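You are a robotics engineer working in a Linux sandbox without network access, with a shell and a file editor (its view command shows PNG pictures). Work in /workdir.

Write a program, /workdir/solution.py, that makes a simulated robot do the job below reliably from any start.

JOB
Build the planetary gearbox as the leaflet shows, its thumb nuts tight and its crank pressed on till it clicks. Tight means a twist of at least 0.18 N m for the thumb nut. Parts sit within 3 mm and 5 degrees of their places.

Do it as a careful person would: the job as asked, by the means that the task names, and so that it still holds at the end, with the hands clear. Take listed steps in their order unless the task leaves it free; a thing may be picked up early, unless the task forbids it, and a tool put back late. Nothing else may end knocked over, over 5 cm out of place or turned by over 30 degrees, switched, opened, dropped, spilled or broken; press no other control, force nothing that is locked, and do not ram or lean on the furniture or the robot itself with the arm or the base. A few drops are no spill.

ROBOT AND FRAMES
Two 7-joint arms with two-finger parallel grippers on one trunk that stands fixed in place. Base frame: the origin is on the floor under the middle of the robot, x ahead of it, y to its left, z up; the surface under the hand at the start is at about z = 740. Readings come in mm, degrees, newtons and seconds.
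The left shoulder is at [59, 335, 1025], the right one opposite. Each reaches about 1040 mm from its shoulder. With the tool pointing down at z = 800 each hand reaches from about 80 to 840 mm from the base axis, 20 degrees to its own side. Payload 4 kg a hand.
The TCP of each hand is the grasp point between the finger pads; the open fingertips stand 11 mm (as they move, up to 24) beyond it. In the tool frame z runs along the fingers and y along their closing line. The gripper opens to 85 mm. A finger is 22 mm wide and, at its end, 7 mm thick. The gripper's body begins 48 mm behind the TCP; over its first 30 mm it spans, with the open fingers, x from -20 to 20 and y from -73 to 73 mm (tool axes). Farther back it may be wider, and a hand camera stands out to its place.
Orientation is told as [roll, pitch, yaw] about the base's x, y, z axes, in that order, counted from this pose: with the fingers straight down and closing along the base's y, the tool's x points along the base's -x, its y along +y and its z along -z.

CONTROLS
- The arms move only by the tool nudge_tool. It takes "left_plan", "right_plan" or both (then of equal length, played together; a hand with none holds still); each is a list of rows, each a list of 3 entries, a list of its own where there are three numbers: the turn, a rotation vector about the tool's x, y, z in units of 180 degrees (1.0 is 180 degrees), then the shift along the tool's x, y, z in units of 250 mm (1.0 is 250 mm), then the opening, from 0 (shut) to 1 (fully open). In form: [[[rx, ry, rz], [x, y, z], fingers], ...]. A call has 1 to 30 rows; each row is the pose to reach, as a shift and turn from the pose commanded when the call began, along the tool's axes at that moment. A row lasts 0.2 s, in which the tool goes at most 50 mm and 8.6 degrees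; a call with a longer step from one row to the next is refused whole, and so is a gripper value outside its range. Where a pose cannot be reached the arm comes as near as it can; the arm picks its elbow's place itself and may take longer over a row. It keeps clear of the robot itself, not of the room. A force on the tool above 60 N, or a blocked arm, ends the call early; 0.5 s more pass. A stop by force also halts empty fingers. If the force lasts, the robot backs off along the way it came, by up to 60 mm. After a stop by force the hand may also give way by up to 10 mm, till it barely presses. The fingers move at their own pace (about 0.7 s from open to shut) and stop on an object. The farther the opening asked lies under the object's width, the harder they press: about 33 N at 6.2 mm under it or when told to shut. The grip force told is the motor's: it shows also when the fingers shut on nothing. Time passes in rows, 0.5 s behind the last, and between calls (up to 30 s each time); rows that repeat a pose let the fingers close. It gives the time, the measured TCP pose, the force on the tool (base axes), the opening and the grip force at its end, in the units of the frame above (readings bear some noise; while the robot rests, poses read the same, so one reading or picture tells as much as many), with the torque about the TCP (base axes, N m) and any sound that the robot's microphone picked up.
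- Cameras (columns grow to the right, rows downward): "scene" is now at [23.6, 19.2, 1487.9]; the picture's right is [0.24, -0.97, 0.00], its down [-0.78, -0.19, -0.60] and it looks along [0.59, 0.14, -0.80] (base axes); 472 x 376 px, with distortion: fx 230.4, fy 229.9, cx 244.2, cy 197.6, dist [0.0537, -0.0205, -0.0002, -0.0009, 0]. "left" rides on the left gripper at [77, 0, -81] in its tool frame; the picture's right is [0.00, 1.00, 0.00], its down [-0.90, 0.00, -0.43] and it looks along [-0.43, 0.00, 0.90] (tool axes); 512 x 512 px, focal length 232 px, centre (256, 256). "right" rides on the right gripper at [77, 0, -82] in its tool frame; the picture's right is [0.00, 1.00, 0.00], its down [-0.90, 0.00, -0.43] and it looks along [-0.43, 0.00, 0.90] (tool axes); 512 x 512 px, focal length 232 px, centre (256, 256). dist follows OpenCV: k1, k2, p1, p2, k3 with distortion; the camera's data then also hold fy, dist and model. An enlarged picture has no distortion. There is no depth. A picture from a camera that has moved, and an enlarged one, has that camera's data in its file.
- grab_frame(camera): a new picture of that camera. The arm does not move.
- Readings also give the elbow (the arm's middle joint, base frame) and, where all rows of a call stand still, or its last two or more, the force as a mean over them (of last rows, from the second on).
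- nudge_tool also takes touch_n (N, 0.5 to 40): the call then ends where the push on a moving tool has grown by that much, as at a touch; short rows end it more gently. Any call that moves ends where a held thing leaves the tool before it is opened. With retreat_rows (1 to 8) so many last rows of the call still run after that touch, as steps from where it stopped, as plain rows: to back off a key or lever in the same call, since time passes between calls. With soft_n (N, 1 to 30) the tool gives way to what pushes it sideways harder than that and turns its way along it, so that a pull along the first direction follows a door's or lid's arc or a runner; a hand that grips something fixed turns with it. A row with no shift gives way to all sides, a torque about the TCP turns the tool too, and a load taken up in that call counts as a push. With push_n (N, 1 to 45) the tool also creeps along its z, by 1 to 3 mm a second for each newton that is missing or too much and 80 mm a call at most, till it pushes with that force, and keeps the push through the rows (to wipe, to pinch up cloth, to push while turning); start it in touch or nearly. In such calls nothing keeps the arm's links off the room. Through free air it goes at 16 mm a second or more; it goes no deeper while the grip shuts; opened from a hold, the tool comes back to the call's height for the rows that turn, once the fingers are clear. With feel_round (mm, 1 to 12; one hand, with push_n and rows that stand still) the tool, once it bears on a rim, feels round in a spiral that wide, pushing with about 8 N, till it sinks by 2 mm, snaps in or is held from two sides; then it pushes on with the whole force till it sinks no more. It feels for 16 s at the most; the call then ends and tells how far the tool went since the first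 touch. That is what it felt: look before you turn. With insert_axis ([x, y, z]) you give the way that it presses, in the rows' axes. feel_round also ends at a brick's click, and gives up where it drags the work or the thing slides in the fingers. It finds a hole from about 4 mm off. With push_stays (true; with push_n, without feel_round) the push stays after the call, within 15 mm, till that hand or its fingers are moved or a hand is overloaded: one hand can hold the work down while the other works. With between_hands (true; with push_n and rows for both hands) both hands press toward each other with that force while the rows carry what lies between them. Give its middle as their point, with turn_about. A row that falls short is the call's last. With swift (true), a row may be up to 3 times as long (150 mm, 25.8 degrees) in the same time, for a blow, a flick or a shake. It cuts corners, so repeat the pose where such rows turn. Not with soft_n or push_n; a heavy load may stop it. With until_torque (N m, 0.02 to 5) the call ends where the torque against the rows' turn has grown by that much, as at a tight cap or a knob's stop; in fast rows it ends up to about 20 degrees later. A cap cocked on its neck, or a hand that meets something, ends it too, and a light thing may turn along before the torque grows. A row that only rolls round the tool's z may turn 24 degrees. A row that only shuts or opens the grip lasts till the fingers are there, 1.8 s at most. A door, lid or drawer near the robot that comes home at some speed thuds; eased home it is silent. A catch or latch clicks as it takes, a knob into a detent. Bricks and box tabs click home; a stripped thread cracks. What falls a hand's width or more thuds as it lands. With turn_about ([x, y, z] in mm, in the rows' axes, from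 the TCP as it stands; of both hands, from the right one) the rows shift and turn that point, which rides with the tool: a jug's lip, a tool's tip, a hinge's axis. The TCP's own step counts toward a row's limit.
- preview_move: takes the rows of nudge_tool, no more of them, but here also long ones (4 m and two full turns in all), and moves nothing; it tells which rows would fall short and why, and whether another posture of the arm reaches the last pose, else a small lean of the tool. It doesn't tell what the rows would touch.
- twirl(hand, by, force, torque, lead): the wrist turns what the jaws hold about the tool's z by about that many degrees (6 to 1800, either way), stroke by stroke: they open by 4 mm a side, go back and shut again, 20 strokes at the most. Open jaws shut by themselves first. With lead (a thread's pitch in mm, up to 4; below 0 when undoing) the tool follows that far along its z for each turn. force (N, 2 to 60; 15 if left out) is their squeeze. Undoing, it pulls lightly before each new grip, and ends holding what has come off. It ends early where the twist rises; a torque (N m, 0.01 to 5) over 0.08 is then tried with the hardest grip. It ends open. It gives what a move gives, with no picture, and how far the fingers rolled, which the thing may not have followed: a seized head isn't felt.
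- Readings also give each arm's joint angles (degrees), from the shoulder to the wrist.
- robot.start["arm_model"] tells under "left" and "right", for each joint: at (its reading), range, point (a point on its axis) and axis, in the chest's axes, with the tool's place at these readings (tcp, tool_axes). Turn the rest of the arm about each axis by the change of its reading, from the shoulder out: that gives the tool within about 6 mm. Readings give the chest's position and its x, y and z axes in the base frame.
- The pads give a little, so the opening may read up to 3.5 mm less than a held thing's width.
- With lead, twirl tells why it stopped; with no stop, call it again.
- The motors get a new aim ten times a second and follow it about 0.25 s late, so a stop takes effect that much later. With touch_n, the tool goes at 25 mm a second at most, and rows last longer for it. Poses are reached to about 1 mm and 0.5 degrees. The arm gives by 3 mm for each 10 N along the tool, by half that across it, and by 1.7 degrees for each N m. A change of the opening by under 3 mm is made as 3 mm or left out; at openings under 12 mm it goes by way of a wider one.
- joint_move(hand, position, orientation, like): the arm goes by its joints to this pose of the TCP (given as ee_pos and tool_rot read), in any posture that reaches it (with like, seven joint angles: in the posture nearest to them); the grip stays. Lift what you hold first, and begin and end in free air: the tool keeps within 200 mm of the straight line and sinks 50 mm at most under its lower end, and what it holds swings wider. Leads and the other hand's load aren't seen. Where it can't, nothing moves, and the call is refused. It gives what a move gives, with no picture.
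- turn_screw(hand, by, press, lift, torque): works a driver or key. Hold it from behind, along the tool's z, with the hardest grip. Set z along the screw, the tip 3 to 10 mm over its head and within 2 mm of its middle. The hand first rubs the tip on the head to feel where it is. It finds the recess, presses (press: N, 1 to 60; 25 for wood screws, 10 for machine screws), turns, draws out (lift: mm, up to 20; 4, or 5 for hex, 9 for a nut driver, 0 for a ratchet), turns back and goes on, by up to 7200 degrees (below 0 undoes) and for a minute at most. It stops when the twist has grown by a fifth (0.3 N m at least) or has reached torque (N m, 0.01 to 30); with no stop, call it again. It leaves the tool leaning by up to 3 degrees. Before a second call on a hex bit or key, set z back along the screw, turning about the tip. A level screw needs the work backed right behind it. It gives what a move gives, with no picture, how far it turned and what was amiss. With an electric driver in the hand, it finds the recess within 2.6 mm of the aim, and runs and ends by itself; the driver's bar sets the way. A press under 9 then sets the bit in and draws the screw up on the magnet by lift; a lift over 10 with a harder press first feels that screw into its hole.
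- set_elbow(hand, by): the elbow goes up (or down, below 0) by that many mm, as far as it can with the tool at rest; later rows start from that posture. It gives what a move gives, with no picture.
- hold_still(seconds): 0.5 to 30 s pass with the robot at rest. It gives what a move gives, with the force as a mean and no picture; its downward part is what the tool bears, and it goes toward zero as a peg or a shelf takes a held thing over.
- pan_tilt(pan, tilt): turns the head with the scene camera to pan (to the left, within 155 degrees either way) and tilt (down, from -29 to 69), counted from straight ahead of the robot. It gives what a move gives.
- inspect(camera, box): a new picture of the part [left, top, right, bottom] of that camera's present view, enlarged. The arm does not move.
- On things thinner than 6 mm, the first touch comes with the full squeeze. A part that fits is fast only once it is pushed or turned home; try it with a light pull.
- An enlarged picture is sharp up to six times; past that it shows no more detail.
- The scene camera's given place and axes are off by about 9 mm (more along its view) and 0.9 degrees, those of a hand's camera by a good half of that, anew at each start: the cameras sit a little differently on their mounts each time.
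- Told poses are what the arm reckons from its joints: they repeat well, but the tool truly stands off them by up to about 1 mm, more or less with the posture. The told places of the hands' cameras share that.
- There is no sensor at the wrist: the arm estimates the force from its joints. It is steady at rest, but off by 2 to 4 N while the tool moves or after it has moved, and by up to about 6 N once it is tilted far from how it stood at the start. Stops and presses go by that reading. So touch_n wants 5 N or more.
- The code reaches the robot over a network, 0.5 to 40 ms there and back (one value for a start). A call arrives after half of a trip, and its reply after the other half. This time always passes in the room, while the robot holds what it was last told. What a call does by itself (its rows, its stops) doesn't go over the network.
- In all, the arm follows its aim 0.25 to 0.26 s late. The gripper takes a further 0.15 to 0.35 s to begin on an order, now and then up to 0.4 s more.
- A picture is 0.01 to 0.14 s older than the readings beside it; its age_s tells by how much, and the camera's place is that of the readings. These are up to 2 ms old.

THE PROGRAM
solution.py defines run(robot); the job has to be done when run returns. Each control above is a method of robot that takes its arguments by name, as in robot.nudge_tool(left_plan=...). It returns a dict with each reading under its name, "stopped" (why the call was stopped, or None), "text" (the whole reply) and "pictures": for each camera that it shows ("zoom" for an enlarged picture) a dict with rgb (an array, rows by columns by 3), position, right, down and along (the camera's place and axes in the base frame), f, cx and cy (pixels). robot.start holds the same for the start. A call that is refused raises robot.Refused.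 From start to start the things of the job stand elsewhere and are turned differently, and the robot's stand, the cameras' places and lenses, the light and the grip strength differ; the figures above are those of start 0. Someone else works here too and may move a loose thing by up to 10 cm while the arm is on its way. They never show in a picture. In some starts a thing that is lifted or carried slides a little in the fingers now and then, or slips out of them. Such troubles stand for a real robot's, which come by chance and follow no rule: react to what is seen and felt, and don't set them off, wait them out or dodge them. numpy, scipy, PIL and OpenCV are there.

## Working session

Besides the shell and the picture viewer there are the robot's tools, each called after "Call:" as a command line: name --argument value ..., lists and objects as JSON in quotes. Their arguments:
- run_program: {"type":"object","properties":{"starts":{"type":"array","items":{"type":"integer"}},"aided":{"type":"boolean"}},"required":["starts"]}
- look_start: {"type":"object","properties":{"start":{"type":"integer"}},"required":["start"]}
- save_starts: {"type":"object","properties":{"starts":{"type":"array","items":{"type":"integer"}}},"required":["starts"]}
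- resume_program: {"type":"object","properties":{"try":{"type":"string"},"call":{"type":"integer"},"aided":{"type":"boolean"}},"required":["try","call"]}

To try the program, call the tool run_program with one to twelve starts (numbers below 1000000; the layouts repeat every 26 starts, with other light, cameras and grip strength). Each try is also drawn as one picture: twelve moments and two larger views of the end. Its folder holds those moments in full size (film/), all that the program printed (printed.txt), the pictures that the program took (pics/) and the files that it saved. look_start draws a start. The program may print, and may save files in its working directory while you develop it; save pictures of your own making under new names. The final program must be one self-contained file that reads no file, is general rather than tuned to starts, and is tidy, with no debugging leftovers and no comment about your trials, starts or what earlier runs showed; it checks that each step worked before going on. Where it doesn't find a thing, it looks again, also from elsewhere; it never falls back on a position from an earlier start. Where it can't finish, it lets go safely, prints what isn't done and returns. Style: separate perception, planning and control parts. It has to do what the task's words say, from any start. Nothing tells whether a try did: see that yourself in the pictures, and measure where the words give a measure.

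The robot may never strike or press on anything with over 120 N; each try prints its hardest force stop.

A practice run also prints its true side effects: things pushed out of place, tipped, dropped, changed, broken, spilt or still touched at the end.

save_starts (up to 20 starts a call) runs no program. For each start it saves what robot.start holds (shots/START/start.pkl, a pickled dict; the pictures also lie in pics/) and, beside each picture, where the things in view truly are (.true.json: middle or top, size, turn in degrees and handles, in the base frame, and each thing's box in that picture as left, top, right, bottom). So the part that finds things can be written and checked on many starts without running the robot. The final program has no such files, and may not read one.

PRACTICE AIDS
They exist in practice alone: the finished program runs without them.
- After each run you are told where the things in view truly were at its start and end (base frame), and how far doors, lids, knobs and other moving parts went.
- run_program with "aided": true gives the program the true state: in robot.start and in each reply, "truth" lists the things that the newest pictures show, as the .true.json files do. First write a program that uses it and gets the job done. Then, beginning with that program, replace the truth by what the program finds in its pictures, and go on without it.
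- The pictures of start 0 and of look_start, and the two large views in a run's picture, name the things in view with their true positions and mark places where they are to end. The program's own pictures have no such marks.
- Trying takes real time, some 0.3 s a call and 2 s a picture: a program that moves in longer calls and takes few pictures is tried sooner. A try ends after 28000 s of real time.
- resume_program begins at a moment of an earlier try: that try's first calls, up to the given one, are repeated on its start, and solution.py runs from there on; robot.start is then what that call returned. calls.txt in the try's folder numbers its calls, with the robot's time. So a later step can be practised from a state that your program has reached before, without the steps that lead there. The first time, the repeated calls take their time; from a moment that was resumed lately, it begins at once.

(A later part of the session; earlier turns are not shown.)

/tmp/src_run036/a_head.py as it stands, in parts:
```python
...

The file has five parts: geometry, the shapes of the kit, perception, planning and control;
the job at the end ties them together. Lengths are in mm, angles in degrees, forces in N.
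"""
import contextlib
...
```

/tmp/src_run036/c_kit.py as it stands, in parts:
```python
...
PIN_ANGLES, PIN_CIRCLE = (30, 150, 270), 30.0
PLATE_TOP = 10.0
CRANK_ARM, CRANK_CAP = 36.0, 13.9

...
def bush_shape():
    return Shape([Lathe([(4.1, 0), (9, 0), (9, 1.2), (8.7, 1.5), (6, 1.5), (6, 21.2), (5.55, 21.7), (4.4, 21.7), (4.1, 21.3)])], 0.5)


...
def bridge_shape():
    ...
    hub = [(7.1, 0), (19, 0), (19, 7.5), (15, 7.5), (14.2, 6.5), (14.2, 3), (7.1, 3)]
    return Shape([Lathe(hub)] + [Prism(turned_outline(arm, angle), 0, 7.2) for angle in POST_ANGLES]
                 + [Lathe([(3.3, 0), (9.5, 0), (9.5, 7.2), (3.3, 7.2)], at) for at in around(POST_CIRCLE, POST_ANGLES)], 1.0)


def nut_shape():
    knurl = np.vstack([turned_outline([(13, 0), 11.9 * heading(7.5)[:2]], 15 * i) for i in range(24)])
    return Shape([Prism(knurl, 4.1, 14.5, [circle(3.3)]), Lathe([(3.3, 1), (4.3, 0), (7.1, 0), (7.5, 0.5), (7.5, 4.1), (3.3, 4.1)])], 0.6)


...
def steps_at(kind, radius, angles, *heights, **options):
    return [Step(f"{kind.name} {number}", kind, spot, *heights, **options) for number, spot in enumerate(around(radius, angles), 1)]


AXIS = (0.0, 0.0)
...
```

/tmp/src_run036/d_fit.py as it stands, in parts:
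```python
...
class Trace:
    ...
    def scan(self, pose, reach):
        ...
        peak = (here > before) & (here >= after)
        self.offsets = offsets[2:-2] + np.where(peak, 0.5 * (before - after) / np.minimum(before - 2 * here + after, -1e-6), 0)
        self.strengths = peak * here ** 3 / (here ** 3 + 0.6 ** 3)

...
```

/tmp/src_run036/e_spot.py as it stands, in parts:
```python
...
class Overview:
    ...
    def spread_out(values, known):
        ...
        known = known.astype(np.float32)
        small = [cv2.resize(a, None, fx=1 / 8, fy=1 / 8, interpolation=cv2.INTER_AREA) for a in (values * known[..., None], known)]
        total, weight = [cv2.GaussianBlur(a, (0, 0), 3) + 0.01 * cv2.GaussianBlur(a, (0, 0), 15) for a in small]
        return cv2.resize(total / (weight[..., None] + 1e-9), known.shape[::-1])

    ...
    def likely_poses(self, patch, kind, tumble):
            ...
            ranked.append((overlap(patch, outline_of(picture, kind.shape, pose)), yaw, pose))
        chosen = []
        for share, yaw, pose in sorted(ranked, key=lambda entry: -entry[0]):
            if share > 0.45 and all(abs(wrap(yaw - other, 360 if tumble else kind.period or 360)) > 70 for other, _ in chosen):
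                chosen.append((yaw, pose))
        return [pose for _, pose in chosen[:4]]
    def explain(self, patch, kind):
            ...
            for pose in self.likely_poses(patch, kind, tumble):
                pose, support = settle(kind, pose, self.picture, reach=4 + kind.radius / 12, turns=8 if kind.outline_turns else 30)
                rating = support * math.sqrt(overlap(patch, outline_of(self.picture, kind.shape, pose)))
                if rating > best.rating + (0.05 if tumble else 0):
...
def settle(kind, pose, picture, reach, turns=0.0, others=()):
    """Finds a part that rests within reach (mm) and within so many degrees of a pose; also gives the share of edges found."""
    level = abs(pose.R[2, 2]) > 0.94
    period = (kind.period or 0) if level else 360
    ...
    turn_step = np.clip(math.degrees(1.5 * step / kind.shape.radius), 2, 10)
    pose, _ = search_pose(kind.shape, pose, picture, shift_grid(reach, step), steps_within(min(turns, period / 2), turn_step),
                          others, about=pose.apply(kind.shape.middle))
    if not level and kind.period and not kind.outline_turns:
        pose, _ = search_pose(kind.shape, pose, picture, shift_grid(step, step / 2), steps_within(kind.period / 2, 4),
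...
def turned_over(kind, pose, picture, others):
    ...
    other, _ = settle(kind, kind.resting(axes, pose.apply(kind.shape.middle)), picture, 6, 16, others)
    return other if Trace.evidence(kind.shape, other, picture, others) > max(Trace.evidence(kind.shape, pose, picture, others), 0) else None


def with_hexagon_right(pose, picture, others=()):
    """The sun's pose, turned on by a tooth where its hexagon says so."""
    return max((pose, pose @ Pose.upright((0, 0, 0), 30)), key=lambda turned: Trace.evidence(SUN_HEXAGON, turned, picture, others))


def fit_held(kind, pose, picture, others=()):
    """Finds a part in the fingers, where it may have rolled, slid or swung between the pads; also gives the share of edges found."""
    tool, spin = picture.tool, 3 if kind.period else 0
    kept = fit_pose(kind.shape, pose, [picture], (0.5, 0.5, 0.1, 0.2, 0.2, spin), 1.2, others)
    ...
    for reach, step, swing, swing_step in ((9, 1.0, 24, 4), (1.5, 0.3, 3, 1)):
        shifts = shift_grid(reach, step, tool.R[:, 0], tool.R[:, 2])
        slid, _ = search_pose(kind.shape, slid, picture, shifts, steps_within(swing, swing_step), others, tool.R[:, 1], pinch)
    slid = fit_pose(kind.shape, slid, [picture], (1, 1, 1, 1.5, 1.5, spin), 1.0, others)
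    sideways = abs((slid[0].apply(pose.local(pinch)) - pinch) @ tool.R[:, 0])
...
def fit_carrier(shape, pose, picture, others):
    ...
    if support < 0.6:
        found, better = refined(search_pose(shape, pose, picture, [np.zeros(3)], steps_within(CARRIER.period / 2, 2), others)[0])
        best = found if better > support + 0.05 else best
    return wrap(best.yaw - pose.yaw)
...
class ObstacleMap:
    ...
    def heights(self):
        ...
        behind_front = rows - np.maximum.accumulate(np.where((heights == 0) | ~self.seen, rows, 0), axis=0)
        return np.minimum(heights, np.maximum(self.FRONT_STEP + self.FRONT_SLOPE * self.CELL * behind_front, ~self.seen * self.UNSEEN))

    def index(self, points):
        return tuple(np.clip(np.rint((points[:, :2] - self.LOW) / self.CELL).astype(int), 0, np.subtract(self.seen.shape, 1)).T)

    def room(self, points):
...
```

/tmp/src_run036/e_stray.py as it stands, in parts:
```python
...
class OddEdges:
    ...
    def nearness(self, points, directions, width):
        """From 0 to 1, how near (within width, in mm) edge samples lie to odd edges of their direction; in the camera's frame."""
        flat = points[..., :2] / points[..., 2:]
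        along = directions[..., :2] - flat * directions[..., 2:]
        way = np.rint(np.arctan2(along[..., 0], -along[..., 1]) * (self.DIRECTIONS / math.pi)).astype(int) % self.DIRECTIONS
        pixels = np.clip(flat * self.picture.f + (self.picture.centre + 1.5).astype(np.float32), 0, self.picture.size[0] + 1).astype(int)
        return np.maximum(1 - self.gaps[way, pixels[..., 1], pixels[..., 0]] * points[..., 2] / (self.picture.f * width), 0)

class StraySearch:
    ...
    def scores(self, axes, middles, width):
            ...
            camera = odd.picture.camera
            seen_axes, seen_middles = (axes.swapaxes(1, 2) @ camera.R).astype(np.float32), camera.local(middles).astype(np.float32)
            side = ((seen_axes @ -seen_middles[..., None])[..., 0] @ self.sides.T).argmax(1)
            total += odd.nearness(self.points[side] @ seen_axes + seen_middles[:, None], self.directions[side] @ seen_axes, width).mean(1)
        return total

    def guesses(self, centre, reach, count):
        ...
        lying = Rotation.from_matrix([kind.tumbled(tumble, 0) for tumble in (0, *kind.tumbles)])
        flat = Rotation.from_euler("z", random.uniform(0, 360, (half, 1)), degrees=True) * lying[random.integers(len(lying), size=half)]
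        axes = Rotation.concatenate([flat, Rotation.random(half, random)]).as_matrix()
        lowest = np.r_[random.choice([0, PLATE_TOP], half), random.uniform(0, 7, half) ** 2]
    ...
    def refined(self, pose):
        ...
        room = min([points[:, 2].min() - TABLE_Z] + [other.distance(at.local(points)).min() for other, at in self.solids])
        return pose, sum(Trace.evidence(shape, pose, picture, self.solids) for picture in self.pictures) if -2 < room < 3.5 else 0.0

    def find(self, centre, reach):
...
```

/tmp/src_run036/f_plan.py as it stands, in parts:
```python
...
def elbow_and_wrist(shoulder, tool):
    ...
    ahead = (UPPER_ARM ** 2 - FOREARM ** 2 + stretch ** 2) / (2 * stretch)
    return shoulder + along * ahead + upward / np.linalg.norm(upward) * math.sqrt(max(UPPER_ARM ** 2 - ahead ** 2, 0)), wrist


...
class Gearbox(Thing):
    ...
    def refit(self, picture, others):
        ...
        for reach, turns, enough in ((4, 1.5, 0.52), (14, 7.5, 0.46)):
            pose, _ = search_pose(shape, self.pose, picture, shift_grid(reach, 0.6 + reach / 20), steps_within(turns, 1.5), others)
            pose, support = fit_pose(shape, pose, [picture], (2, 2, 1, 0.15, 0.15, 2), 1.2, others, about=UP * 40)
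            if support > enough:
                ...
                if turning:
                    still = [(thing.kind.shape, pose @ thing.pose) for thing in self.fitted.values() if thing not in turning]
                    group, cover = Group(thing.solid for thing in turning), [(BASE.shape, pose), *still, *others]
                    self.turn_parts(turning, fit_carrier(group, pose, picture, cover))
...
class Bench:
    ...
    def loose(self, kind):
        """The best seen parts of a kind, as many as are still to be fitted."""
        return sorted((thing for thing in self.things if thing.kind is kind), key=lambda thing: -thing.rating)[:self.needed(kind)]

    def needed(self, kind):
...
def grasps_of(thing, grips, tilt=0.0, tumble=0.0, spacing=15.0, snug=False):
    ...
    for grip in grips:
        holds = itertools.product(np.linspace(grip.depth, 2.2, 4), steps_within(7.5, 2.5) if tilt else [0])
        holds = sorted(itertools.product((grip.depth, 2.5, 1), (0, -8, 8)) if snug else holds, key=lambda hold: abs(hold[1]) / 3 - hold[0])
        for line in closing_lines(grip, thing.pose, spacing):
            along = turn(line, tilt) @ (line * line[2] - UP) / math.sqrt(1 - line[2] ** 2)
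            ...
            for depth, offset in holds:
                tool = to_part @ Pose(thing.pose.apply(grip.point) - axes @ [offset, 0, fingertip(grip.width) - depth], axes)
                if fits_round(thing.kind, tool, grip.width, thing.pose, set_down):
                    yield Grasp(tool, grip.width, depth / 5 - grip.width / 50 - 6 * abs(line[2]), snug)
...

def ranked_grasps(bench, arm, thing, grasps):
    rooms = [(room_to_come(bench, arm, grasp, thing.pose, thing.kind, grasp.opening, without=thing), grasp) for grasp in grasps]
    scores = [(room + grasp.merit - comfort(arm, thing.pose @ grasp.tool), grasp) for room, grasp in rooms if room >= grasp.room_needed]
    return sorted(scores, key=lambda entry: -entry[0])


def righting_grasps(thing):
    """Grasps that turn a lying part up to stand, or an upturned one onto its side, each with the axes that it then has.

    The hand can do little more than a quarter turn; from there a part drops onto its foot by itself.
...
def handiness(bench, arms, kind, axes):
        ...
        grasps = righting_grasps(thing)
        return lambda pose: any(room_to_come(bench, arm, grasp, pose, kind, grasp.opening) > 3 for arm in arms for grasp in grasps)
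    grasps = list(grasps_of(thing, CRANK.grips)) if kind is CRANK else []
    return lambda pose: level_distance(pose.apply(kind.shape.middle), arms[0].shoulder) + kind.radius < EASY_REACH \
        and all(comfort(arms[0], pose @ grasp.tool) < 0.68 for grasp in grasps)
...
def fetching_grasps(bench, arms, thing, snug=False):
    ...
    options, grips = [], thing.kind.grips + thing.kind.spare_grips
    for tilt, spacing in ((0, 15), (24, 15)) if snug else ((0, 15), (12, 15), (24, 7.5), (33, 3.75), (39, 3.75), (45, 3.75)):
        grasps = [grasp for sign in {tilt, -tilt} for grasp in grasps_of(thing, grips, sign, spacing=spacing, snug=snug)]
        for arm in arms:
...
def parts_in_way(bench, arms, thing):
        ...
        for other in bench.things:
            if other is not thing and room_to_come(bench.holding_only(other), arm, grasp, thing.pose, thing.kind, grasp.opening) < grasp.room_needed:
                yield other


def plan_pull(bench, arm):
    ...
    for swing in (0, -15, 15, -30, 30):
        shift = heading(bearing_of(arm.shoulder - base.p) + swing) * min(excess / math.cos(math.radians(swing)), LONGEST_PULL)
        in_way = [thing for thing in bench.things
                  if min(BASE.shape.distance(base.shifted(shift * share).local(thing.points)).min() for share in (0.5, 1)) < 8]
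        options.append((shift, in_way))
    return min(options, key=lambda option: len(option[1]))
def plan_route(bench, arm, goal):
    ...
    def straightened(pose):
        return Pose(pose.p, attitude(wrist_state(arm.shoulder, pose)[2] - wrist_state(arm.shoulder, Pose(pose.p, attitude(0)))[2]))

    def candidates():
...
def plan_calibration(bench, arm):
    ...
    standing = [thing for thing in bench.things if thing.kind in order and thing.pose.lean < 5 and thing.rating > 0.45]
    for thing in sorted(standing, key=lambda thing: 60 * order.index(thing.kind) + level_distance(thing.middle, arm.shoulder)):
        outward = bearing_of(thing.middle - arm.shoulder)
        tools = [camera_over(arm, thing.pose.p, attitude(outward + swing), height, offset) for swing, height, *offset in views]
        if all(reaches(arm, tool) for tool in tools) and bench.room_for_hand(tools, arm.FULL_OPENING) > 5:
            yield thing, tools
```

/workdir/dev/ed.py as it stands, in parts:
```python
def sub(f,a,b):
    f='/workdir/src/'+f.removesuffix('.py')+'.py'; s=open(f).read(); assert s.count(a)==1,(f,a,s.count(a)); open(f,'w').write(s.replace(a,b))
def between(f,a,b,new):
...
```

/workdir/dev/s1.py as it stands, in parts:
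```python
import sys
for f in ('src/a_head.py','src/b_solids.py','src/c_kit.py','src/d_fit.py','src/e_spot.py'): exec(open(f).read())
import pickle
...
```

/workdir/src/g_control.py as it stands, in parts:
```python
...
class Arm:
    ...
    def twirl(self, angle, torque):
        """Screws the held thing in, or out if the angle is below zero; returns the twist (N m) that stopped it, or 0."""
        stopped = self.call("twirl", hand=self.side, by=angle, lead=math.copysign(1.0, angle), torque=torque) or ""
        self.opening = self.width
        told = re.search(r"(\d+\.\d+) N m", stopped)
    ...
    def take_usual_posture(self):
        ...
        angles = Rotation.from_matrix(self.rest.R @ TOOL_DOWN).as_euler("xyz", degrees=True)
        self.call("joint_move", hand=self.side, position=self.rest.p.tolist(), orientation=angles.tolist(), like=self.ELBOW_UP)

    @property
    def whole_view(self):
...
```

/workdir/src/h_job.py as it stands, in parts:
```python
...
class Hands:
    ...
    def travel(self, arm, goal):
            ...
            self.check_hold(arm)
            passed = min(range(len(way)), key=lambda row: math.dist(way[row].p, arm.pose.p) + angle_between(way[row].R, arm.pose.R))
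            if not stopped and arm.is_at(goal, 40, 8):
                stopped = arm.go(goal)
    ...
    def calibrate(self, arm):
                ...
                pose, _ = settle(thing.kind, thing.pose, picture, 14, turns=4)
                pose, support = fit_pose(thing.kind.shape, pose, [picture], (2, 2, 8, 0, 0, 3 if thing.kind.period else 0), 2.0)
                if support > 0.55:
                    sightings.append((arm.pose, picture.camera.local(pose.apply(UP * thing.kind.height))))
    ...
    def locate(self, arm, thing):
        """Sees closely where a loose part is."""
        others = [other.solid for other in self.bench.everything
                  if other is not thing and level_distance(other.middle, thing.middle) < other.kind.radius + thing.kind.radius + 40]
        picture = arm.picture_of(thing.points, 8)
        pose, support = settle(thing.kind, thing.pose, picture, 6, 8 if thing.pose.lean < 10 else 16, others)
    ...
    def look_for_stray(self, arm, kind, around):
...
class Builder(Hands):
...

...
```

```bash
cd /workdir && cat dev/ed.py && cat > /tmp/t1.py <<'E'
exec(open('/workdir/dev/ed.py').read())
import os; os.chdir('/workdir')
def S(f,a,b):
    p='/workdir/src/'+f; s=open(p).read()
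    assert s.count(a)==1,(f,s.count(a),a)
    open(p,'w').write(s.replace(a,b))
S('a_head.py','''The file has five parts: geometry, the shapes of the kit, perception, planning and control;
the job at the end ties them together. Lengths are in mm, angles in degrees, forces in N.
''','''The hand cameras survey the table. Each part is then fetched, stood upright if need be, lowered by feel
onto its pin and seen to sit there before the next one is begun; whatever goes amiss is looked for and tried again.

The file's parts: geometry and the shapes of the kit; perception; planning; control; the job.
Lengths are in mm, angles in degrees, forces in N.
''')
S('c_kit.py','''    return Shape([Lathe([(4.1, 0), (9, 0), (9, 1.2), (8.7, 1.5), (6, 1.5), (6, 21.2), (5.55, 21.7), (4.4, 21.7), (4.1, 21.3)])], 0.5)
''','''    flange = [(4.1, 0), (9, 0), (9, 1.2), (8.7, 1.5)]
    sleeve = [(6, 1.5), (6, 21.2), (5.55, 21.7), (4.4, 21.7), (4.1, 21.3)]
    return Shape([Lathe(flange + sleeve)], 0.5)
''')
S('c_kit.py','''    return Shape([Lathe(hub)] + [Prism(turned_outline(arm, angle), 0, 7.2) for angle in POST_ANGLES]
                 + [Lathe([(3.3, 0), (9.5, 0), (9.5, 7.2), (3.3, 7.2)], at) for at in around(POST_CIRCLE, POST_ANGLES)], 1.0)
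''','''    eyes = [Lathe([(3.3, 0), (9.5, 0), (9.5, 7.2), (3.3, 7.2)], at) for at in around(POST_CIRCLE, POST_ANGLES)]
    return Shape([Lathe(hub), *(Prism(turned_outline(arm, angle), 0, 7.2) for angle in POST_ANGLES), *eyes], 1.0)
''')
S('c_kit.py','''    return Shape([Prism(knurl, 4.1, 14.5, [circle(3.3)]), Lathe([(3.3, 1), (4.3, 0), (7.1, 0), (7.5, 0.5), (7.5, 4.1), (3.3, 4.1)])], 0.6)
''','''    collar = [(3.3, 1), (4.3, 0), (7.1, 0), (7.5, 0.5), (7.5, 4.1), (3.3, 4.1)]
    return Shape([Prism(knurl, 4.1, 14.5, [circle(3.3)]), Lathe(collar)], 0.6)
''')
S('c_kit.py','''    return [Step(f"{kind.name} {number}", kind, spot, *heights, **options) for number, spot in enumerate(around(radius, angles), 1)]
''','''    return [Step(f"{kind.name} {number}", kind, spot, *heights, **options)
            for number, spot in enumerate(around(radius, angles), 1)]
''')
S('d_fit.py','''        self.offsets = offsets[2:-2] + np.where(peak, 0.5 * (before - after) / np.minimum(before - 2 * here + after, -1e-6), 0)
''','''        curve = np.minimum(before - 2 * here + after, -1e-6)
        self.offsets = offsets[2:-2] + np.where(peak, 0.5 * (before - after) / curve, 0)
''')
S('e_spot.py','''        small = [cv2.resize(a, None, fx=1 / 8, fy=1 / 8, interpolation=cv2.INTER_AREA) for a in (values * known[..., None], known)]
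''','''        small = [cv2.resize(a, None, fx=1 / 8, fy=1 / 8, interpolation=cv2.INTER_AREA)
                 for a in (values * known[..., None], known)]
''')
S('e_spot.py','''        chosen = []
        for share, yaw, pose in sorted(ranked, key=lambda entry: -entry[0]):
            if share > 0.45 and all(abs(wrap(yaw - other, 360 if tumble else kind.period or 360)) > 70 for other, _ in chosen):
''','''        chosen, period = [], 360 if tumble else kind.period or 360
        for share, yaw, pose in sorted(ranked, key=lambda entry: -entry[0]):
            if share > 0.45 and all(abs(wrap(yaw - other, period)) > 70 for other, _ in chosen):
''')
S('e_spot.py','''                pose, support = settle(kind, pose, self.picture, reach=4 + kind.radius / 12, turns=8 if kind.outline_turns else 30)
''','''                pose, support = settle(kind, pose, self.picture, 4 + kind.radius / 12, 8 if kind.outline_turns else 30)
''')
S('e_spot.py','''    """Finds a part that rests within reach (mm) and within so many degrees of a pose; also gives the share of edges found."""
''','''    """Finds a part that rests within reach (mm) and so many degrees of a pose; also gives the share of edges found."""
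''')
S('e_spot.py','''    pose, _ = search_pose(kind.shape, pose, picture, shift_grid(reach, step), steps_within(min(turns, period / 2), turn_step),
                          others, about=pose.apply(kind.shape.middle))
''','''    pose, _ = search_pose(kind.shape, pose, picture, shift_grid(reach, step),
                          steps_within(min(turns, period / 2), turn_step), others, about=pose.apply(kind.shape.middle))
''')
S('e_spot.py','''    return other if Trace.evidence(kind.shape, other, picture, others) > max(Trace.evidence(kind.shape, pose, picture, others), 0) else None
''','''    for_other, for_given = (Trace.evidence(kind.shape, way, picture, others) for way in (other, pose))
    return other if for_other > max(for_given, 0) else None
''')
S('e_spot.py','''def with_hexagon_right(pose, picture, others=()):
    """The sun's pose, turned on by a tooth where its hexagon says so."""
    return max((pose, pose @ Pose.upright((0, 0, 0), 30)), key=lambda turned: Trace.evidence(SUN_HEXAGON, turned, picture, others))
''','''def with_hexagon_right(pose, picture):
    """The sun's pose, turned on by a tooth where its hexagon says so."""
    ways = (pose, pose @ Pose.upright((0, 0, 0), 30))
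    return max(ways, key=lambda way: Trace.evidence(SUN_HEXAGON, way, picture))
''')
S('e_spot.py','''    """Finds a part in the fingers, where it may have rolled, slid or swung between the pads; also gives the share of edges found."""
''','''    """Finds a part in the fingers, where it may have rolled, slid or swung; also gives the share of edges found."""
''')
S('e_spot.py','''        shifts = shift_grid(reach, step, tool.R[:, 0], tool.R[:, 2])
        slid, _ = search_pose(kind.shape, slid, picture, shifts, steps_within(swing, swing_step), others, tool.R[:, 1], pinch)
''','''        shifts, swings = shift_grid(reach, step, tool.R[:, 0], tool.R[:, 2]), steps_within(swing, swing_step)
        slid, _ = search_pose(kind.shape, slid, picture, shifts, swings, others, tool.R[:, 1], pinch)
''')
S('e_spot.py','''        found, better = refined(search_pose(shape, pose, picture, [np.zeros(3)], steps_within(CARRIER.period / 2, 2), others)[0])
''','''        found, _ = search_pose(shape, pose, picture, [np.zeros(3)], steps_within(CARRIER.period / 2, 2), others)
        found, better = refined(found)
''')
S('e_spot.py','''        return np.minimum(heights, np.maximum(self.FRONT_STEP + self.FRONT_SLOPE * self.CELL * behind_front, ~self.seen * self.UNSEEN))
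''','''        leaning_front = self.FRONT_STEP + self.FRONT_SLOPE * self.CELL * behind_front
        return np.minimum(heights, np.maximum(leaning_front, ~self.seen * self.UNSEEN))
''')
S('e_spot.py','''        return tuple(np.clip(np.rint((points[:, :2] - self.LOW) / self.CELL).astype(int), 0, np.subtract(self.seen.shape, 1)).T)
''','''        cells = np.rint((points[:, :2] - self.LOW) / self.CELL).astype(int)
        return tuple(np.clip(cells, 0, np.subtract(self.seen.shape, 1)).T)
''')
S('e_stray.py','''        """From 0 to 1, how near (within width, in mm) edge samples lie to odd edges of their direction; in the camera's frame."""
''','''        """From 0 to 1, how near edge samples in the camera's frame lie to odd edges of their direction; width is in mm."""
''')
S('e_stray.py','''        pixels = np.clip(flat * self.picture.f + (self.picture.centre + 1.5).astype(np.float32), 0, self.picture.size[0] + 1).astype(int)
''','''        pixels = flat * self.picture.f + (self.picture.centre + 1.5).astype(np.float32)
        pixels = np.clip(pixels, 0, self.picture.size[0] + 1).astype(int)
''')
S('e_stray.py','''            seen_axes, seen_middles = (axes.swapaxes(1, 2) @ camera.R).astype(np.float32), camera.local(middles).astype(np.float32)
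''','''            seen_axes = (axes.swapaxes(1, 2) @ camera.R).astype(np.float32)
            seen_middles = camera.local(middles).astype(np.float32)
''')
S('e_stray.py','''            total += odd.nearness(self.points[side] @ seen_axes + seen_middles[:, None], self.directions[side] @ seen_axes, width).mean(1)
''','''            points = self.points[side] @ seen_axes + seen_middles[:, None]
            total += odd.nearness(points, self.directions[side] @ seen_axes, width).mean(1)
''')
S('e_stray.py','''        flat = Rotation.from_euler("z", random.uniform(0, 360, (half, 1)), degrees=True) * lying[random.integers(len(lying), size=half)]
''','''        yaws = Rotation.from_euler("z", random.uniform(0, 360, (half, 1)), degrees=True)
        flat = yaws * lying[random.integers(len(lying), size=half)]
''')
S('e_stray.py','''        return pose, sum(Trace.evidence(shape, pose, picture, self.solids) for picture in self.pictures) if -2 < room < 3.5 else 0.0
''','''        if not -2 < room < 3.5:
            return pose, 0.0
        return pose, sum(Trace.evidence(shape, pose, picture, self.solids) for picture in self.pictures)
''')
S('f_plan.py','''    return shoulder + along * ahead + upward / np.linalg.norm(upward) * math.sqrt(max(UPPER_ARM ** 2 - ahead ** 2, 0)), wrist
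''','''    above = math.sqrt(max(UPPER_ARM ** 2 - ahead ** 2, 0))
    return shoulder + along * ahead + upward / np.linalg.norm(upward) * above, wrist
''')
S('f_plan.py','''    return 290 - 2 * slack <= stretch <= 724 + slack and 15 - slack / 2 <= bend <= 110 + slack and abs(roll) <= 152 + slack \\
        and math.hypot(*elbow[:2]) > 190 - 3 * slack and wrist[1] * np.sign(arm.shoulder[1]) > -170 - 5 * slack \\
        and not any(math.dist(tool.p, missed.p) < 40 and angle_between(tool.R, missed.R) < 25 for missed in arm.missed)
''','''    in_range = 290 - 2 * slack <= stretch <= 724 + slack and 15 - slack / 2 <= bend <= 110 + slack \\
        and abs(roll) <= 152 + slack
    is_clear = math.hypot(*elbow[:2]) > 190 - 3 * slack and wrist[1] * np.sign(arm.shoulder[1]) > -170 - 5 * slack
    return in_range and is_clear \\
        and not any(math.dist(tool.p, missed.p) < 40 and angle_between(tool.R, missed.R) < 25 for missed in arm.missed)
''')
S('f_plan.py','''            pose, _ = search_pose(shape, self.pose, picture, shift_grid(reach, 0.6 + reach / 20), steps_within(turns, 1.5), others)
''','''            shifts = shift_grid(reach, 0.6 + reach / 20)
            pose, _ = search_pose(shape, self.pose, picture, shifts, steps_within(turns, 1.5), others)
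''')
S('f_plan.py','''                    still = [(thing.kind.shape, pose @ thing.pose) for thing in self.fitted.values() if thing not in turning]
''','''                    still = [(part.kind.shape, pose @ part.pose) for part in self.fitted.values() if part not in turning]
''')
S('f_plan.py','''        return sorted((thing for thing in self.things if thing.kind is kind), key=lambda thing: -thing.rating)[:self.needed(kind)]
''','''        things = [thing for thing in self.things if thing.kind is kind]
        return sorted(things, key=lambda thing: -thing.rating)[:self.needed(kind)]
''')
S('f_plan.py','''        holds = itertools.product(np.linspace(grip.depth, 2.2, 4), steps_within(7.5, 2.5) if tilt else [0])
        holds = sorted(itertools.product((grip.depth, 2.5, 1), (0, -8, 8)) if snug else holds, key=lambda hold: abs(hold[1]) / 3 - hold[0])
''','''        depths = (grip.depth, 2.5, 1) if snug else np.linspace(grip.depth, 2.2, 4)
        offsets = (0, -8, 8) if snug else steps_within(7.5, 2.5) if tilt else [0]
        holds = sorted(itertools.product(depths, offsets), key=lambda hold: abs(hold[1]) / 3 - hold[0])
''')
S('f_plan.py','''                tool = to_part @ Pose(thing.pose.apply(grip.point) - axes @ [offset, 0, fingertip(grip.width) - depth], axes)
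''','''                pinch = [offset, 0, fingertip(grip.width) - depth]
                tool = to_part @ Pose(thing.pose.apply(grip.point) - axes @ pinch, axes)
''')
S('f_plan.py','''def ranked_grasps(bench, arm, thing, grasps):
    rooms = [(room_to_come(bench, arm, grasp, thing.pose, thing.kind, grasp.opening, without=thing), grasp) for grasp in grasps]
    scores = [(room + grasp.merit - comfort(arm, thing.pose @ grasp.tool), grasp) for room, grasp in rooms if room >= grasp.room_needed]
    return sorted(scores, key=lambda entry: -entry[0])
''','''def ranked_grasps(bench, arm, thing, grasps):
    """The grasps for which there is room, each with its score; the best come first."""
    scores = []
    for grasp in grasps:
        room = room_to_come(bench, arm, grasp, thing.pose, thing.kind, grasp.opening, without=thing)
        if room >= grasp.room_needed:
            scores.append((room + grasp.merit - comfort(arm, thing.pose @ grasp.tool), grasp))
    return sorted(scores, key=lambda entry: -entry[0])
''')
S('f_plan.py','''        return lambda pose: any(room_to_come(bench, arm, grasp, pose, kind, grasp.opening) > 3 for arm in arms for grasp in grasps)
''','''        return lambda pose: any(room_to_come(bench, arm, grasp, pose, kind, grasp.opening) > 3
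                                for arm in arms for grasp in grasps)
''')
S('f_plan.py','''    for tilt, spacing in ((0, 15), (24, 15)) if snug else ((0, 15), (12, 15), (24, 7.5), (33, 3.75), (39, 3.75), (45, 3.75)):
''','''    tilts = ((0, 15), (24, 15)) if snug else ((0, 15), (12, 15), (24, 7.5), (33, 3.75), (39, 3.75), (45, 3.75))
    for tilt, spacing in tilts:
''')
S('f_plan.py','''            if other is not thing and room_to_come(bench.holding_only(other), arm, grasp, thing.pose, thing.kind, grasp.opening) < grasp.room_needed:
                yield other
''','''            room = room_to_come(bench.holding_only(other), arm, grasp, thing.pose, thing.kind, grasp.opening)
            if other is not thing and room < grasp.room_needed:
                yield other
''')
S('f_plan.py','''        shift = heading(bearing_of(arm.shoulder - base.p) + swing) * min(excess / math.cos(math.radians(swing)), LONGEST_PULL)
        in_way = [thing for thing in bench.things
                  if min(BASE.shape.distance(base.shifted(shift * share).local(thing.points)).min() for share in (0.5, 1)) < 8]
''','''        length = min(excess / math.cos(math.radians(swing)), LONGEST_PULL)
        shift = heading(bearing_of(arm.shoulder - base.p) + swing) * length
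        passed = [base.shifted(shift * share) for share in (0.5, 1)]
        in_way = [thing for thing in bench.things
                  if min(BASE.shape.distance(pose.local(thing.points)).min() for pose in passed) < 8]
''')
S('f_plan.py','''        return Pose(pose.p, attitude(wrist_state(arm.shoulder, pose)[2] - wrist_state(arm.shoulder, Pose(pose.p, attitude(0)))[2]))
''','''        roll, roll_facing_ahead = (wrist_state(arm.shoulder, tool)[2] for tool in (pose, Pose(pose.p, attitude(0))))
        return Pose(pose.p, attitude(roll - roll_facing_ahead))
''')
S('f_plan.py','''    for thing in sorted(standing, key=lambda thing: 60 * order.index(thing.kind) + level_distance(thing.middle, arm.shoulder)):
        outward = bearing_of(thing.middle - arm.shoulder)
        tools = [camera_over(arm, thing.pose.p, attitude(outward + swing), height, offset) for swing, height, *offset in views]
''','''    standing.sort(key=lambda thing: 60 * order.index(thing.kind) + level_distance(thing.middle, arm.shoulder))
    for thing in standing:
        outward = bearing_of(thing.middle - arm.shoulder)
        tools = [camera_over(arm, thing.pose.p, attitude(outward + swing), height, offset)
                 for swing, height, *offset in views]
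''')
S('g_control.py','''        self.call("joint_move", hand=self.side, position=self.rest.p.tolist(), orientation=angles.tolist(), like=self.ELBOW_UP)
''','''        self.call("joint_move", hand=self.side, position=self.rest.p.tolist(), orientation=angles.tolist(),
                  like=self.ELBOW_UP)
''')
S('g_control.py','''        """Screws the held thing in, or out if the angle is below zero; returns the twist (N m) that stopped it, or 0."""
        stopped = self.call("twirl", hand=self.side, by=angle, lead=math.copysign(1.0, angle), torque=torque) or ""
''','''        """Screws the held thing in; returns the twist (N m) that stopped it, or 0."""
        stopped = self.call("twirl", hand=self.side, by=angle, lead=THREAD_PITCH, torque=torque) or ""
''')
S('c_kit.py','''PLATE_TOP = 10.0
''','''PLATE_TOP, THREAD_PITCH = 10.0, 1.0
''')
S('h_job.py','''            passed = min(range(len(way)), key=lambda row: math.dist(way[row].p, arm.pose.p) + angle_between(way[row].R, arm.pose.R))
''','''            passed = int(np.argmin([math.dist(pose.p, arm.pose.p) + angle_between(pose.R, arm.pose.R) for pose in way]))
''')
S('h_job.py','''                pose, support = fit_pose(thing.kind.shape, pose, [picture], (2, 2, 8, 0, 0, 3 if thing.kind.period else 0), 2.0)
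''','''                spread = (2, 2, 8, 0, 0, 3 if thing.kind.period else 0)
                pose, support = fit_pose(thing.kind.shape, pose, [picture], spread, 2.0)
''')
S('h_job.py','''        others = [other.solid for other in self.bench.everything
                  if other is not thing and level_distance(other.middle, thing.middle) < other.kind.radius + thing.kind.radius + 40]
''','''        others = [other.solid for other in self.bench.everything if other is not thing
                  and level_distance(other.middle, thing.middle) < other.kind.radius + thing.kind.radius + 40]
''')
S('h_job.py','''        """Looks from several sides for a part that may lie any way, at a thing's place or on the gearbox; True if it is found."""
''','''        """Looks from several sides for a part that may lie any way round a thing or the gearbox; True if it is found."""
''')
S('h_job.py','''        return thing.pose.lean > 10 and self.carry(thing, plan_righting(bench, arms, thing, STAGING)) \\
            or self.carry(thing, plan_fetching(bench, arms, thing, STAGING)) \\
            or any(self.carry(other, plan_fetching(bench, arms, other, STAGING, thing)) for other in parts_in_way(bench, arms, thing)) \\
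            or self.carry(thing, plan_fetching(bench, arms, thing, STAGING, snug=True))
''','''        if thing.pose.lean > 10 and self.carry(thing, plan_righting(bench, arms, thing, STAGING)):
            return True
        if self.carry(thing, plan_fetching(bench, arms, thing, STAGING)):
            return True
        for other in parts_in_way(bench, arms, thing):
            if self.carry(other, plan_fetching(bench, arms, other, STAGING, away_from=thing)):
                return True
        return self.carry(thing, plan_fetching(bench, arms, thing, STAGING, snug=True))
''')
S('h_job.py','''        """Takes parts off again, the last one first, till one that has fallen among them is fetched; False if that can't be."""
''','''        """Takes parts off again, the last one first, till one that fell among them is fetched; False if it can't be."""
''')
S('h_job.py','''        axes = min((attitude(gearbox.pose.yaw + side) for side in (90, -90)), key=lambda axes: comfort(arm, Pose(gearbox.middle, axes)))
''','''        across_arm = [attitude(gearbox.pose.yaw + side) for side in (90, -90)]
        axes = min(across_arm, key=lambda axes: comfort(arm, Pose(gearbox.middle, axes)))
''')
S('h_job.py','''            self.persist(lambda attempt: self.fit(self.step, patient=attempt < 3), lambda: self.bench.gearbox.has_done(step))
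''','''            self.persist(lambda attempt: self.fit(self.step, patient=attempt < 3),
                         lambda: self.bench.gearbox.has_done(step))
''')
S('h_job.py','''        missing = [step.label for step in LEAFLET if not (gearbox and gearbox.has_done(step))] or ["pressing the crank home"]
        print(f"Stopped, because {reason}. Not done: {', '.join(missing)}.")
    builder.withdraw()
''','''        missing = [step.label for step in LEAFLET if not (gearbox and gearbox.has_done(step))]
        print(f"Stopped, because {reason}. Not done: {', '.join(missing) or 'pressing the crank home'}.")
    finally:
        builder.withdraw()
''')
E
python3 /tmp/t1.py && sed -i "s/src=''.join(open(f).read().rstrip('\\\\n')+'\\\\n' for f in/src='\\\\n\\\\n'.join(open(f).read().strip('\\\\n')+'\\\\n' for f in/" dev/build.py && head -4 dev/build.py && python3 dev/build.py && awk 'length>124 {print FNR": "$0}' solution.py; python3 -c "import solution" && grep -n -B3 "^# =====.*$" solution.py | head -30
```

```text
def sub(f,a,b):
    f='/workdir/src/'+f.removesuffix('.py')+'.py'; s=open(f).read(); assert s.count(a)==1,(f,a,s.count(a)); open(f,'w').write(s.replace(a,b))
def between(f,a,b,new):
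    f='/workdir/src/'+f.removesuffix('.py')+'.py'; s=open(f).read(); assert s.count(a)==1,(f,a,s.count(a)); i=s.index(a); j=s.index(b,i); open(f,'w').write(s[:i]+new+s[j:])
"""build.py [debug [x=EXPERIMENT.py] [RUN CALL]]"""
import sys,glob,base64,zlib
src='\n\n'.join(open(f).read().strip('\n')+'\n' for f in sorted(glob.glob('/workdir/src/*.py')))
args=sys.argv[1:]
19-from scipy.spatial.transform import Rotation
20-
21-
22:# ======================================================================================
23-# Geometry
24:# ======================================================================================
--
133-    return turn(UP, Pose(R=axes).yaw)
134-
135-
136:# ======================================================================================
137-# Shapes: solids with a distance field and with edges that a camera can see
138:# ======================================================================================
--
332-        return np.vstack([points for points, _ in found]), np.vstack([directions for _, directions in found])
333-
334-
335:# ======================================================================================
336-# The kit and the hand. Each part's origin is on its axis, at its underside.
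337:# ======================================================================================
--
581-CRANK_HOME = 61.3
582-
583-
584:# ======================================================================================
585-# Perception: pictures, and fitting a shape's edges to them
586:# ======================================================================================
--
757-    return np.array([a * np.asarray(first) + b * np.asarray(second) for a in line for b in line])
758-
```

```bash
cd /workdir && python3 dev/build.py debug
```

```text
(no output)
```

Call:
run_program --starts '[53,55,56,61,63,64]'

```text
start 53: the program ran to its end; ended at 1960 s after 713 calls; force stops 0; side effects: none; picture: runs/037_start53/film.png
truly, at the start (base frame, mm): gearbox base middle [477.0, 76.0, 772.0], turned -4.0 degrees; large bearing middle [645.0, 114.0, 744.0], turned 158.0 degrees; planet carrier middle [649.0, 415.0, 758.0], turned -3.0 degrees; brass bush middle [369.0, -237.0, 751.0], turned 5.0 degrees; planet gear middle [782.0, -165.0, 750.0], turned -6.0 degrees; brass bush middle [615.0, 165.0, 751.0], turned 165.0 degrees; planet gear middle [669.0, -296.0, 750.0], turned -87.0 degrees; brass bush middle [611.0, 65.0, 751.0], turned -54.0 degrees; planet gear middle [557.0, -221.0, 750.0], turned 28.0 degrees; sun gear middle [698.0, -129.0, 764.0], turned 104.0 degrees; ring gear middle [567.0, 277.0, 754.0], turned -73.0 degrees; spacer middle [487.0, -70.0, 746.0], turned 41.0 degrees; spacer middle [614.0, -159.0, 746.0], turned 116.0 degrees; spacer middle [743.0, 131.0, 746.0], turned 88.0 degrees; top bridge middle [726.0, 273.0, 744.0], turned -83.0 degrees; thumb nut middle [625.0, 3.0, 747.0], turned -143.0 degrees
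truly, at the end (base frame, mm): gearbox base middle [476.0, 77.0, 772.0], turned -7.0 degrees; large bearing middle [475.0, 70.0, 754.0], turned 152.0 degrees; large bearing middle [475.0, 69.0, 797.0], turned -129.0 degrees; planet carrier middle [474.0, 62.0, 769.0], turned -6.0 degrees; brass bush middle [472.0, 40.0, 774.0], turned 46.0 degrees; planet gear middle [472.0, 40.0, 775.0], turned 8.0 degrees; brass bush middle [502.0, 82.0, 774.0], turned 163.0 degrees; planet gear middle [451.0, 87.0, 776.0], turned -23.0 degrees; brass bush middle [451.0, 87.0, 774.0], turned -70.0 degrees; planet gear middle [502.0, 81.0, 775.0], turned 128.0 degrees; sun gear middle [475.0, 69.0, 787.0], turned 113.0 degrees; ring gear middle [481.0, 65.0, 763.0], turned -127.0 degrees; spacer middle [482.0, 131.0, 783.0], turned 49.0 degrees; spacer middle [525.0, 32.0, 783.0], turned 169.0 degrees; spacer middle [418.0, 45.0, 783.0], turned 68.0 degrees; top bridge middle [477.0, 85.0, 793.0], turned -7.0 degrees
The gearbox is built.

start 55: the program ran to its end; ended at 2405 s after 874 calls; force stops 0; side effects: none; picture: runs/037_start55/film.png
truly, at the start (base frame, mm): gearbox base middle [583.0, 155.0, 772.0], turned 173.0 degrees; large bearing middle [846.0, -72.0, 744.0], turned -132.0 degrees; large bearing middle [707.0, 227.0, 744.0], turned -4.0 degrees; planet carrier middle [784.0, 530.0, 758.0], turned -95.0 degrees; brass bush middle [698.0, -274.0, 751.0], turned -19.0 degrees; planet gear middle [684.0, 32.0, 750.0], turned 120.0 degrees; brass bush middle [748.0, -196.0, 751.0], turned 53.0 degrees; planet gear middle [413.0, 158.0, 750.0], turned -14.0 degrees; brass bush middle [759.0, -112.0, 751.0], turned 171.0 degrees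; planet gear middle [510.0, -192.0, 750.0], turned -99.0 degrees; sun gear middle [780.0, 182.0, 764.0], turned -148.0 degrees; ring gear middle [550.0, 377.0, 754.0], turned 72.0 degrees; spacer middle [694.0, -88.0, 746.0], turned -50.0 degrees; spacer middle [517.0, -120.0, 746.0], turned 169.0 degrees; spacer middle [630.0, -78.0, 746.0], turned 42.0 degrees; top bridge middle [714.0, 382.0, 744.0], turned -83.0 degrees
truly, at the end (base frame, mm): gearbox base middle [583.0, 154.0, 772.0], turned 173.0 degrees; large bearing middle [584.0, 162.0, 797.0], turned -65.0 degrees; large bearing middle [584.0, 162.0, 754.0], turned -10.0 degrees; planet carrier middle [585.0, 169.0, 769.0], turned 173.0 degrees; brass bush middle [587.0, 191.0, 774.0], turned -101.0 degrees; planet gear middle [608.0, 144.0, 775.0], turned 128.0 degrees; brass bush middle [608.0, 144.0, 774.0], turned 60.0 degrees; planet gear middle [556.0, 150.0, 775.0], turned 8.0 degrees; brass bush middle [556.0, 150.0, 774.0], turned -62.0 degrees; planet gear middle [587.0, 192.0, 775.0], turned -82.0 degrees; sun gear middle [584.0, 162.0, 787.0], turned -127.0 degrees; ring gear middle [578.0, 167.0, 763.0], turned 53.0 degrees; spacer middle [535.0, 199.0, 783.0], turned -27.0 degrees; spacer middle [577.0, 101.0, 783.0], turned 177.0 degrees; spacer middle [641.0, 186.0, 783.0], turned 66.0 degrees; top bridge middle [598.0, 168.0, 793.0], turned -67.0 degrees
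carrier: the carrier has slid in the fingers
carrier: the carrier slipped out of the fingers
bush 1: the bush has slid in the fingers
something lies where the bush was to be set down
bush 1: the bush slipped out of the fingers
bush 3: the bush has slid in the fingers
The gearbox is built.

start 56: the program ran to its end; ended at 1998 s after 737 calls; force stops 0; side effects: none; picture: runs/037_start56/film.png
truly, at the start (base frame, mm): gearbox base middle [582.0, 195.0, 772.0], turned 83.0 degrees; large bearing middle [650.0, -65.0, 744.0], turned 35.0 degrees; large bearing middle [568.0, -45.0, 744.0], turned 57.0 degrees; planet carrier middle [640.0, 539.0, 758.0], turned -75.0 degrees; brass bush middle [567.0, 13.0, 751.0], turned -83.0 degrees; planet gear middle [749.0, 155.0, 750.0], turned -123.0 degrees; brass bush middle [781.0, 225.0, 751.0], turned 156.0 degrees; planet gear middle [638.0, -142.0, 750.0], turned 172.0 degrees; brass bush middle [943.0, -84.0, 751.0], turned 135.0 degrees; planet gear middle [704.0, 25.0, 750.0], turned 33.0 degrees; sun gear middle [829.0, -91.0, 764.0], turned 138.0 degrees; ring gear middle [495.0, 404.0, 754.0], turned 76.0 degrees; spacer middle [621.0, -18.0, 746.0], turned -131.0 degrees; spacer middle [509.0, -42.0, 746.0], turned 162.0 degrees; spacer middle [440.0, 7.0, 746.0], turned 89.0 degrees; top bridge middle [707.0, 387.0, 744.0], turned -179.0 degrees
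truly, at the end (base frame, mm): gearbox base middle [583.0, 196.0, 772.0], turned 82.0 degrees; large bearing middle [591.0, 194.0, 797.0], turned 59.0 degrees; large bearing middle [591.0, 195.0, 754.0], turned 77.0 degrees; planet carrier middle [588.0, 202.0, 769.0], turned -157.0 degrees; brass bush middle [580.0, 222.0, 774.0], turned -65.0 degrees; planet gear middle [580.0, 223.0, 775.0], turned -114.0 degrees; brass bush middle [573.0, 171.0, 774.0], turned 168.0 degrees; planet gear middle [621.0, 191.0, 775.0], turned -144.0 degrees; brass bush middle [621.0, 191.0, 774.0], turned -123.0 degrees; planet gear middle [573.0, 171.0, 775.0], turned 126.0 degrees; sun gear middle [591.0, 194.0, 787.0], turned -97.0 degrees; ring gear middle [583.0, 196.0, 763.0], turned 82.0 degrees; spacer middle [629.0, 243.0, 783.0], turned -109.0 degrees; spacer middle [614.0, 137.0, 783.0], turned -177.0 degrees; spacer middle [530.0, 204.0, 783.0], turned 111.0 degrees; top bridge middle [576.0, 197.0, 793.0], turned 82.0 degrees
bush 3: there is no way to take the bush
The gearbox is built.

start 61: the program ran to its end; ended at 2280 s after 797 calls; force stops 0; side effects: none; picture: runs/037_start61/film.png
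truly, at the start (base frame, mm): gearbox base middle [611.0, 123.0, 772.0], turned -91.0 degrees; large bearing middle [577.0, 234.0, 744.0], turned 149.0 degrees; large bearing middle [693.0, -250.0, 744.0], turned -105.0 degrees; planet carrier middle [468.0, 502.0, 758.0], turned -52.0 degrees; brass bush middle [691.0, -1.0, 751.0], turned -12.0 degrees; planet gear middle [378.0, -41.0, 750.0], turned 165.0 degrees; brass bush middle [659.0, -93.0, 751.0], turned 140.0 degrees; planet gear middle [397.0, -165.0, 750.0], turned -3.0 degrees; brass bush middle [770.0, 215.0, 751.0], turned 46.0 degrees; planet gear middle [484.0, -55.0, 750.0], turned -104.0 degrees; sun gear middle [614.0, -193.0, 764.0], turned -133.0 degrees; ring gear middle [425.0, 328.0, 754.0], turned 174.0 degrees; spacer middle [779.0, -52.0, 746.0], turned 116.0 degrees; spacer middle [616.0, -108.0, 746.0], turned -12.0 degrees; spacer middle [539.0, -87.0, 746.0], turned -177.0 degrees; top bridge middle [688.0, 410.0, 744.0], turned 8.0 degrees
truly, at the end (base frame, mm): gearbox base middle [611.0, 123.0, 772.0], turned -92.0 degrees; large bearing middle [603.0, 123.0, 754.0], turned -170.0 degrees; large bearing middle [603.0, 124.0, 797.0], turned 178.0 degrees; planet carrier middle [596.0, 123.0, 769.0], turned -92.0 degrees; brass bush middle [617.0, 97.0, 774.0], turned 29.0 degrees; planet gear middle [617.0, 97.0, 775.0], turned -167.0 degrees; brass bush middle [573.0, 124.0, 774.0], turned 179.0 degrees; planet gear middle [573.0, 124.0, 775.0], turned 43.0 degrees; brass bush middle [619.0, 149.0, 774.0], turned 40.0 degrees; planet gear middle [619.0, 149.0, 775.0], turned -17.0 degrees; sun gear middle [603.0, 124.0, 787.0], turned -92.0 degrees; ring gear middle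 [599.0, 117.0, 763.0], turned 148.0 degrees; spacer middle [570.0, 71.0, 783.0], turned 129.0 degrees; spacer middle [574.0, 178.0, 783.0], turned 0.0 degrees; spacer middle [665.0, 121.0, 783.0], turned -164.0 degrees; top bridge middle [596.0, 137.0, 793.0], turned 28.0 degrees
upper bearing: no bearing is in sight
The gearbox is built.

start 63: the program ran to its end; ended at 2066 s after 752 calls; force stops 0; side effects: none; picture: runs/037_start63/film.png
truly, at the start (base frame, mm): gearbox base middle [646.0, 133.0, 772.0], turned -80.0 degrees; large bearing middle [510.0, 173.0, 744.0], turned 68.0 degrees; large bearing middle [655.0, 10.0, 744.0], turned -173.0 degrees; planet carrier middle [602.0, 520.0, 758.0], turned 92.0 degrees; brass bush middle [711.0, -29.0, 751.0], turned 179.0 degrees; planet gear middle [527.0, -141.0, 750.0], turned -132.0 degrees; brass bush middle [467.0, -142.0, 751.0], turned -145.0 degrees; planet gear middle [752.0, -172.0, 750.0], turned 126.0 degrees; brass bush middle [773.0, 178.0, 751.0], turned -148.0 degrees; planet gear middle [694.0, -275.0, 750.0], turned -43.0 degrees; sun gear middle [486.0, 99.0, 764.0], turned 178.0 degrees; ring gear middle [601.0, 350.0, 754.0], turned -98.0 degrees; spacer middle [669.0, -51.0, 746.0], turned -21.0 degrees; spacer middle [460.0, 187.0, 746.0], turned 52.0 degrees; spacer middle [689.0, -212.0, 746.0], turned 63.0 degrees; top bridge middle [785.0, 331.0, 744.0], turned -70.0 degrees
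truly, at the end (base frame, mm): gearbox base middle [646.0, 134.0, 772.0], turned -80.0 degrees; large bearing middle [638.0, 133.0, 754.0], turned 79.0 degrees; large bearing middle [638.0, 132.0, 797.0], turned -164.0 degrees; planet carrier middle [643.0, 127.0, 769.0], turned 40.0 degrees; brass bush middle [609.0, 127.0, 774.0], turned -142.0 degrees; planet gear middle [657.0, 110.0, 775.0], turned -97.0 degrees; brass bush middle [657.0, 110.0, 774.0], turned -106.0 degrees; planet gear middle [648.0, 161.0, 775.0], turned 114.0 degrees; brass bush middle [648.0, 161.0, 774.0], turned -151.0 degrees; planet gear middle [609.0, 127.0, 775.0], turned 24.0 degrees; sun gear middle [638.0, 133.0, 787.0], turned -140.0 degrees; ring gear middle [646.0, 134.0, 763.0], turned -80.0 degrees; spacer middle [598.0, 180.0, 783.0], turned 33.0 degrees; spacer middle [699.0, 143.0, 783.0], turned 47.0 degrees; spacer middle [617.0, 74.0, 783.0], turned 102.0 degrees; top bridge middle [653.0, 135.0, 793.0], turned -80.0 degrees
sun gear: the fingers missed the sun gear
The gearbox is built.

start 64: the program ran to its end; ended at 1897 s after 665 calls; force stops 0; side effects: none; picture: runs/037_start64/film.png
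truly, at the start (base frame, mm): gearbox base middle [612.0, 226.0, 772.0], turned 87.0 degrees; large bearing middle [324.0, -114.0, 744.0], turned -145.0 degrees; large bearing middle [718.0, -40.0, 744.0], turned -93.0 degrees; planet carrier middle [450.0, 449.0, 758.0], turned 107.0 degrees; brass bush middle [547.0, -89.0, 751.0], turned 152.0 degrees; planet gear middle [588.0, -190.0, 750.0], turned -46.0 degrees; brass bush middle [476.0, -88.0, 751.0], turned -129.0 degrees; planet gear middle [654.0, 53.0, 750.0], turned -105.0 degrees; brass bush middle [731.0, 257.0, 751.0], turned 88.0 degrees; planet gear middle [385.0, 74.0, 750.0], turned -159.0 degrees; sun gear middle [515.0, -12.0, 764.0], turned 95.0 degrees; ring gear middle [411.0, 286.0, 754.0], turned 139.0 degrees; spacer middle [382.0, -34.0, 746.0], turned -93.0 degrees; spacer middle [494.0, -179.0, 746.0], turned 173.0 degrees; spacer middle [426.0, 8.0, 746.0], turned -47.0 degrees; top bridge middle [647.0, 413.0, 744.0], turned -23.0 degrees
truly, at the end (base frame, mm): gearbox base middle [612.0, 226.0, 772.0], turned 87.0 degrees; large bearing middle [620.0, 225.0, 797.0], turned -34.0 degrees; planet carrier middle [628.0, 225.0, 769.0], turned 87.0 degrees; brass bush middle [604.0, 200.0, 774.0], turned -168.0 degrees; planet gear middle [650.0, 223.0, 775.0], turned 12.0 degrees; planet gear middle [604.0, 200.0, 775.0], turned -49.0 degrees; brass bush middle [650.0, 224.0, 774.0], turned -140.0 degrees; planet gear middle [607.0, 252.0, 775.0], turned -167.0 degrees; sun gear middle [620.0, 225.0, 787.0], turned 147.0 degrees; ring gear middle [612.0, 226.0, 763.0], turned 87.0 degrees; spacer middle [654.0, 277.0, 783.0], turned -129.0 degrees; spacer middle [648.0,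 170.0, 783.0], turned -20.0 degrees; top bridge middle [629.0, 238.0, 793.0], turned -33.0 degrees; thumb nut middle [558.0, 229.0, 804.0], turned -84.0 degrees; thumb nut middle [654.0, 277.0, 804.0], turned -26.0 degrees; thumb nut middle [648.0, 170.0, 804.0], turned 35.0 degrees
planet gear 1: the fingers missed the planet gear
The gearbox is built.
```

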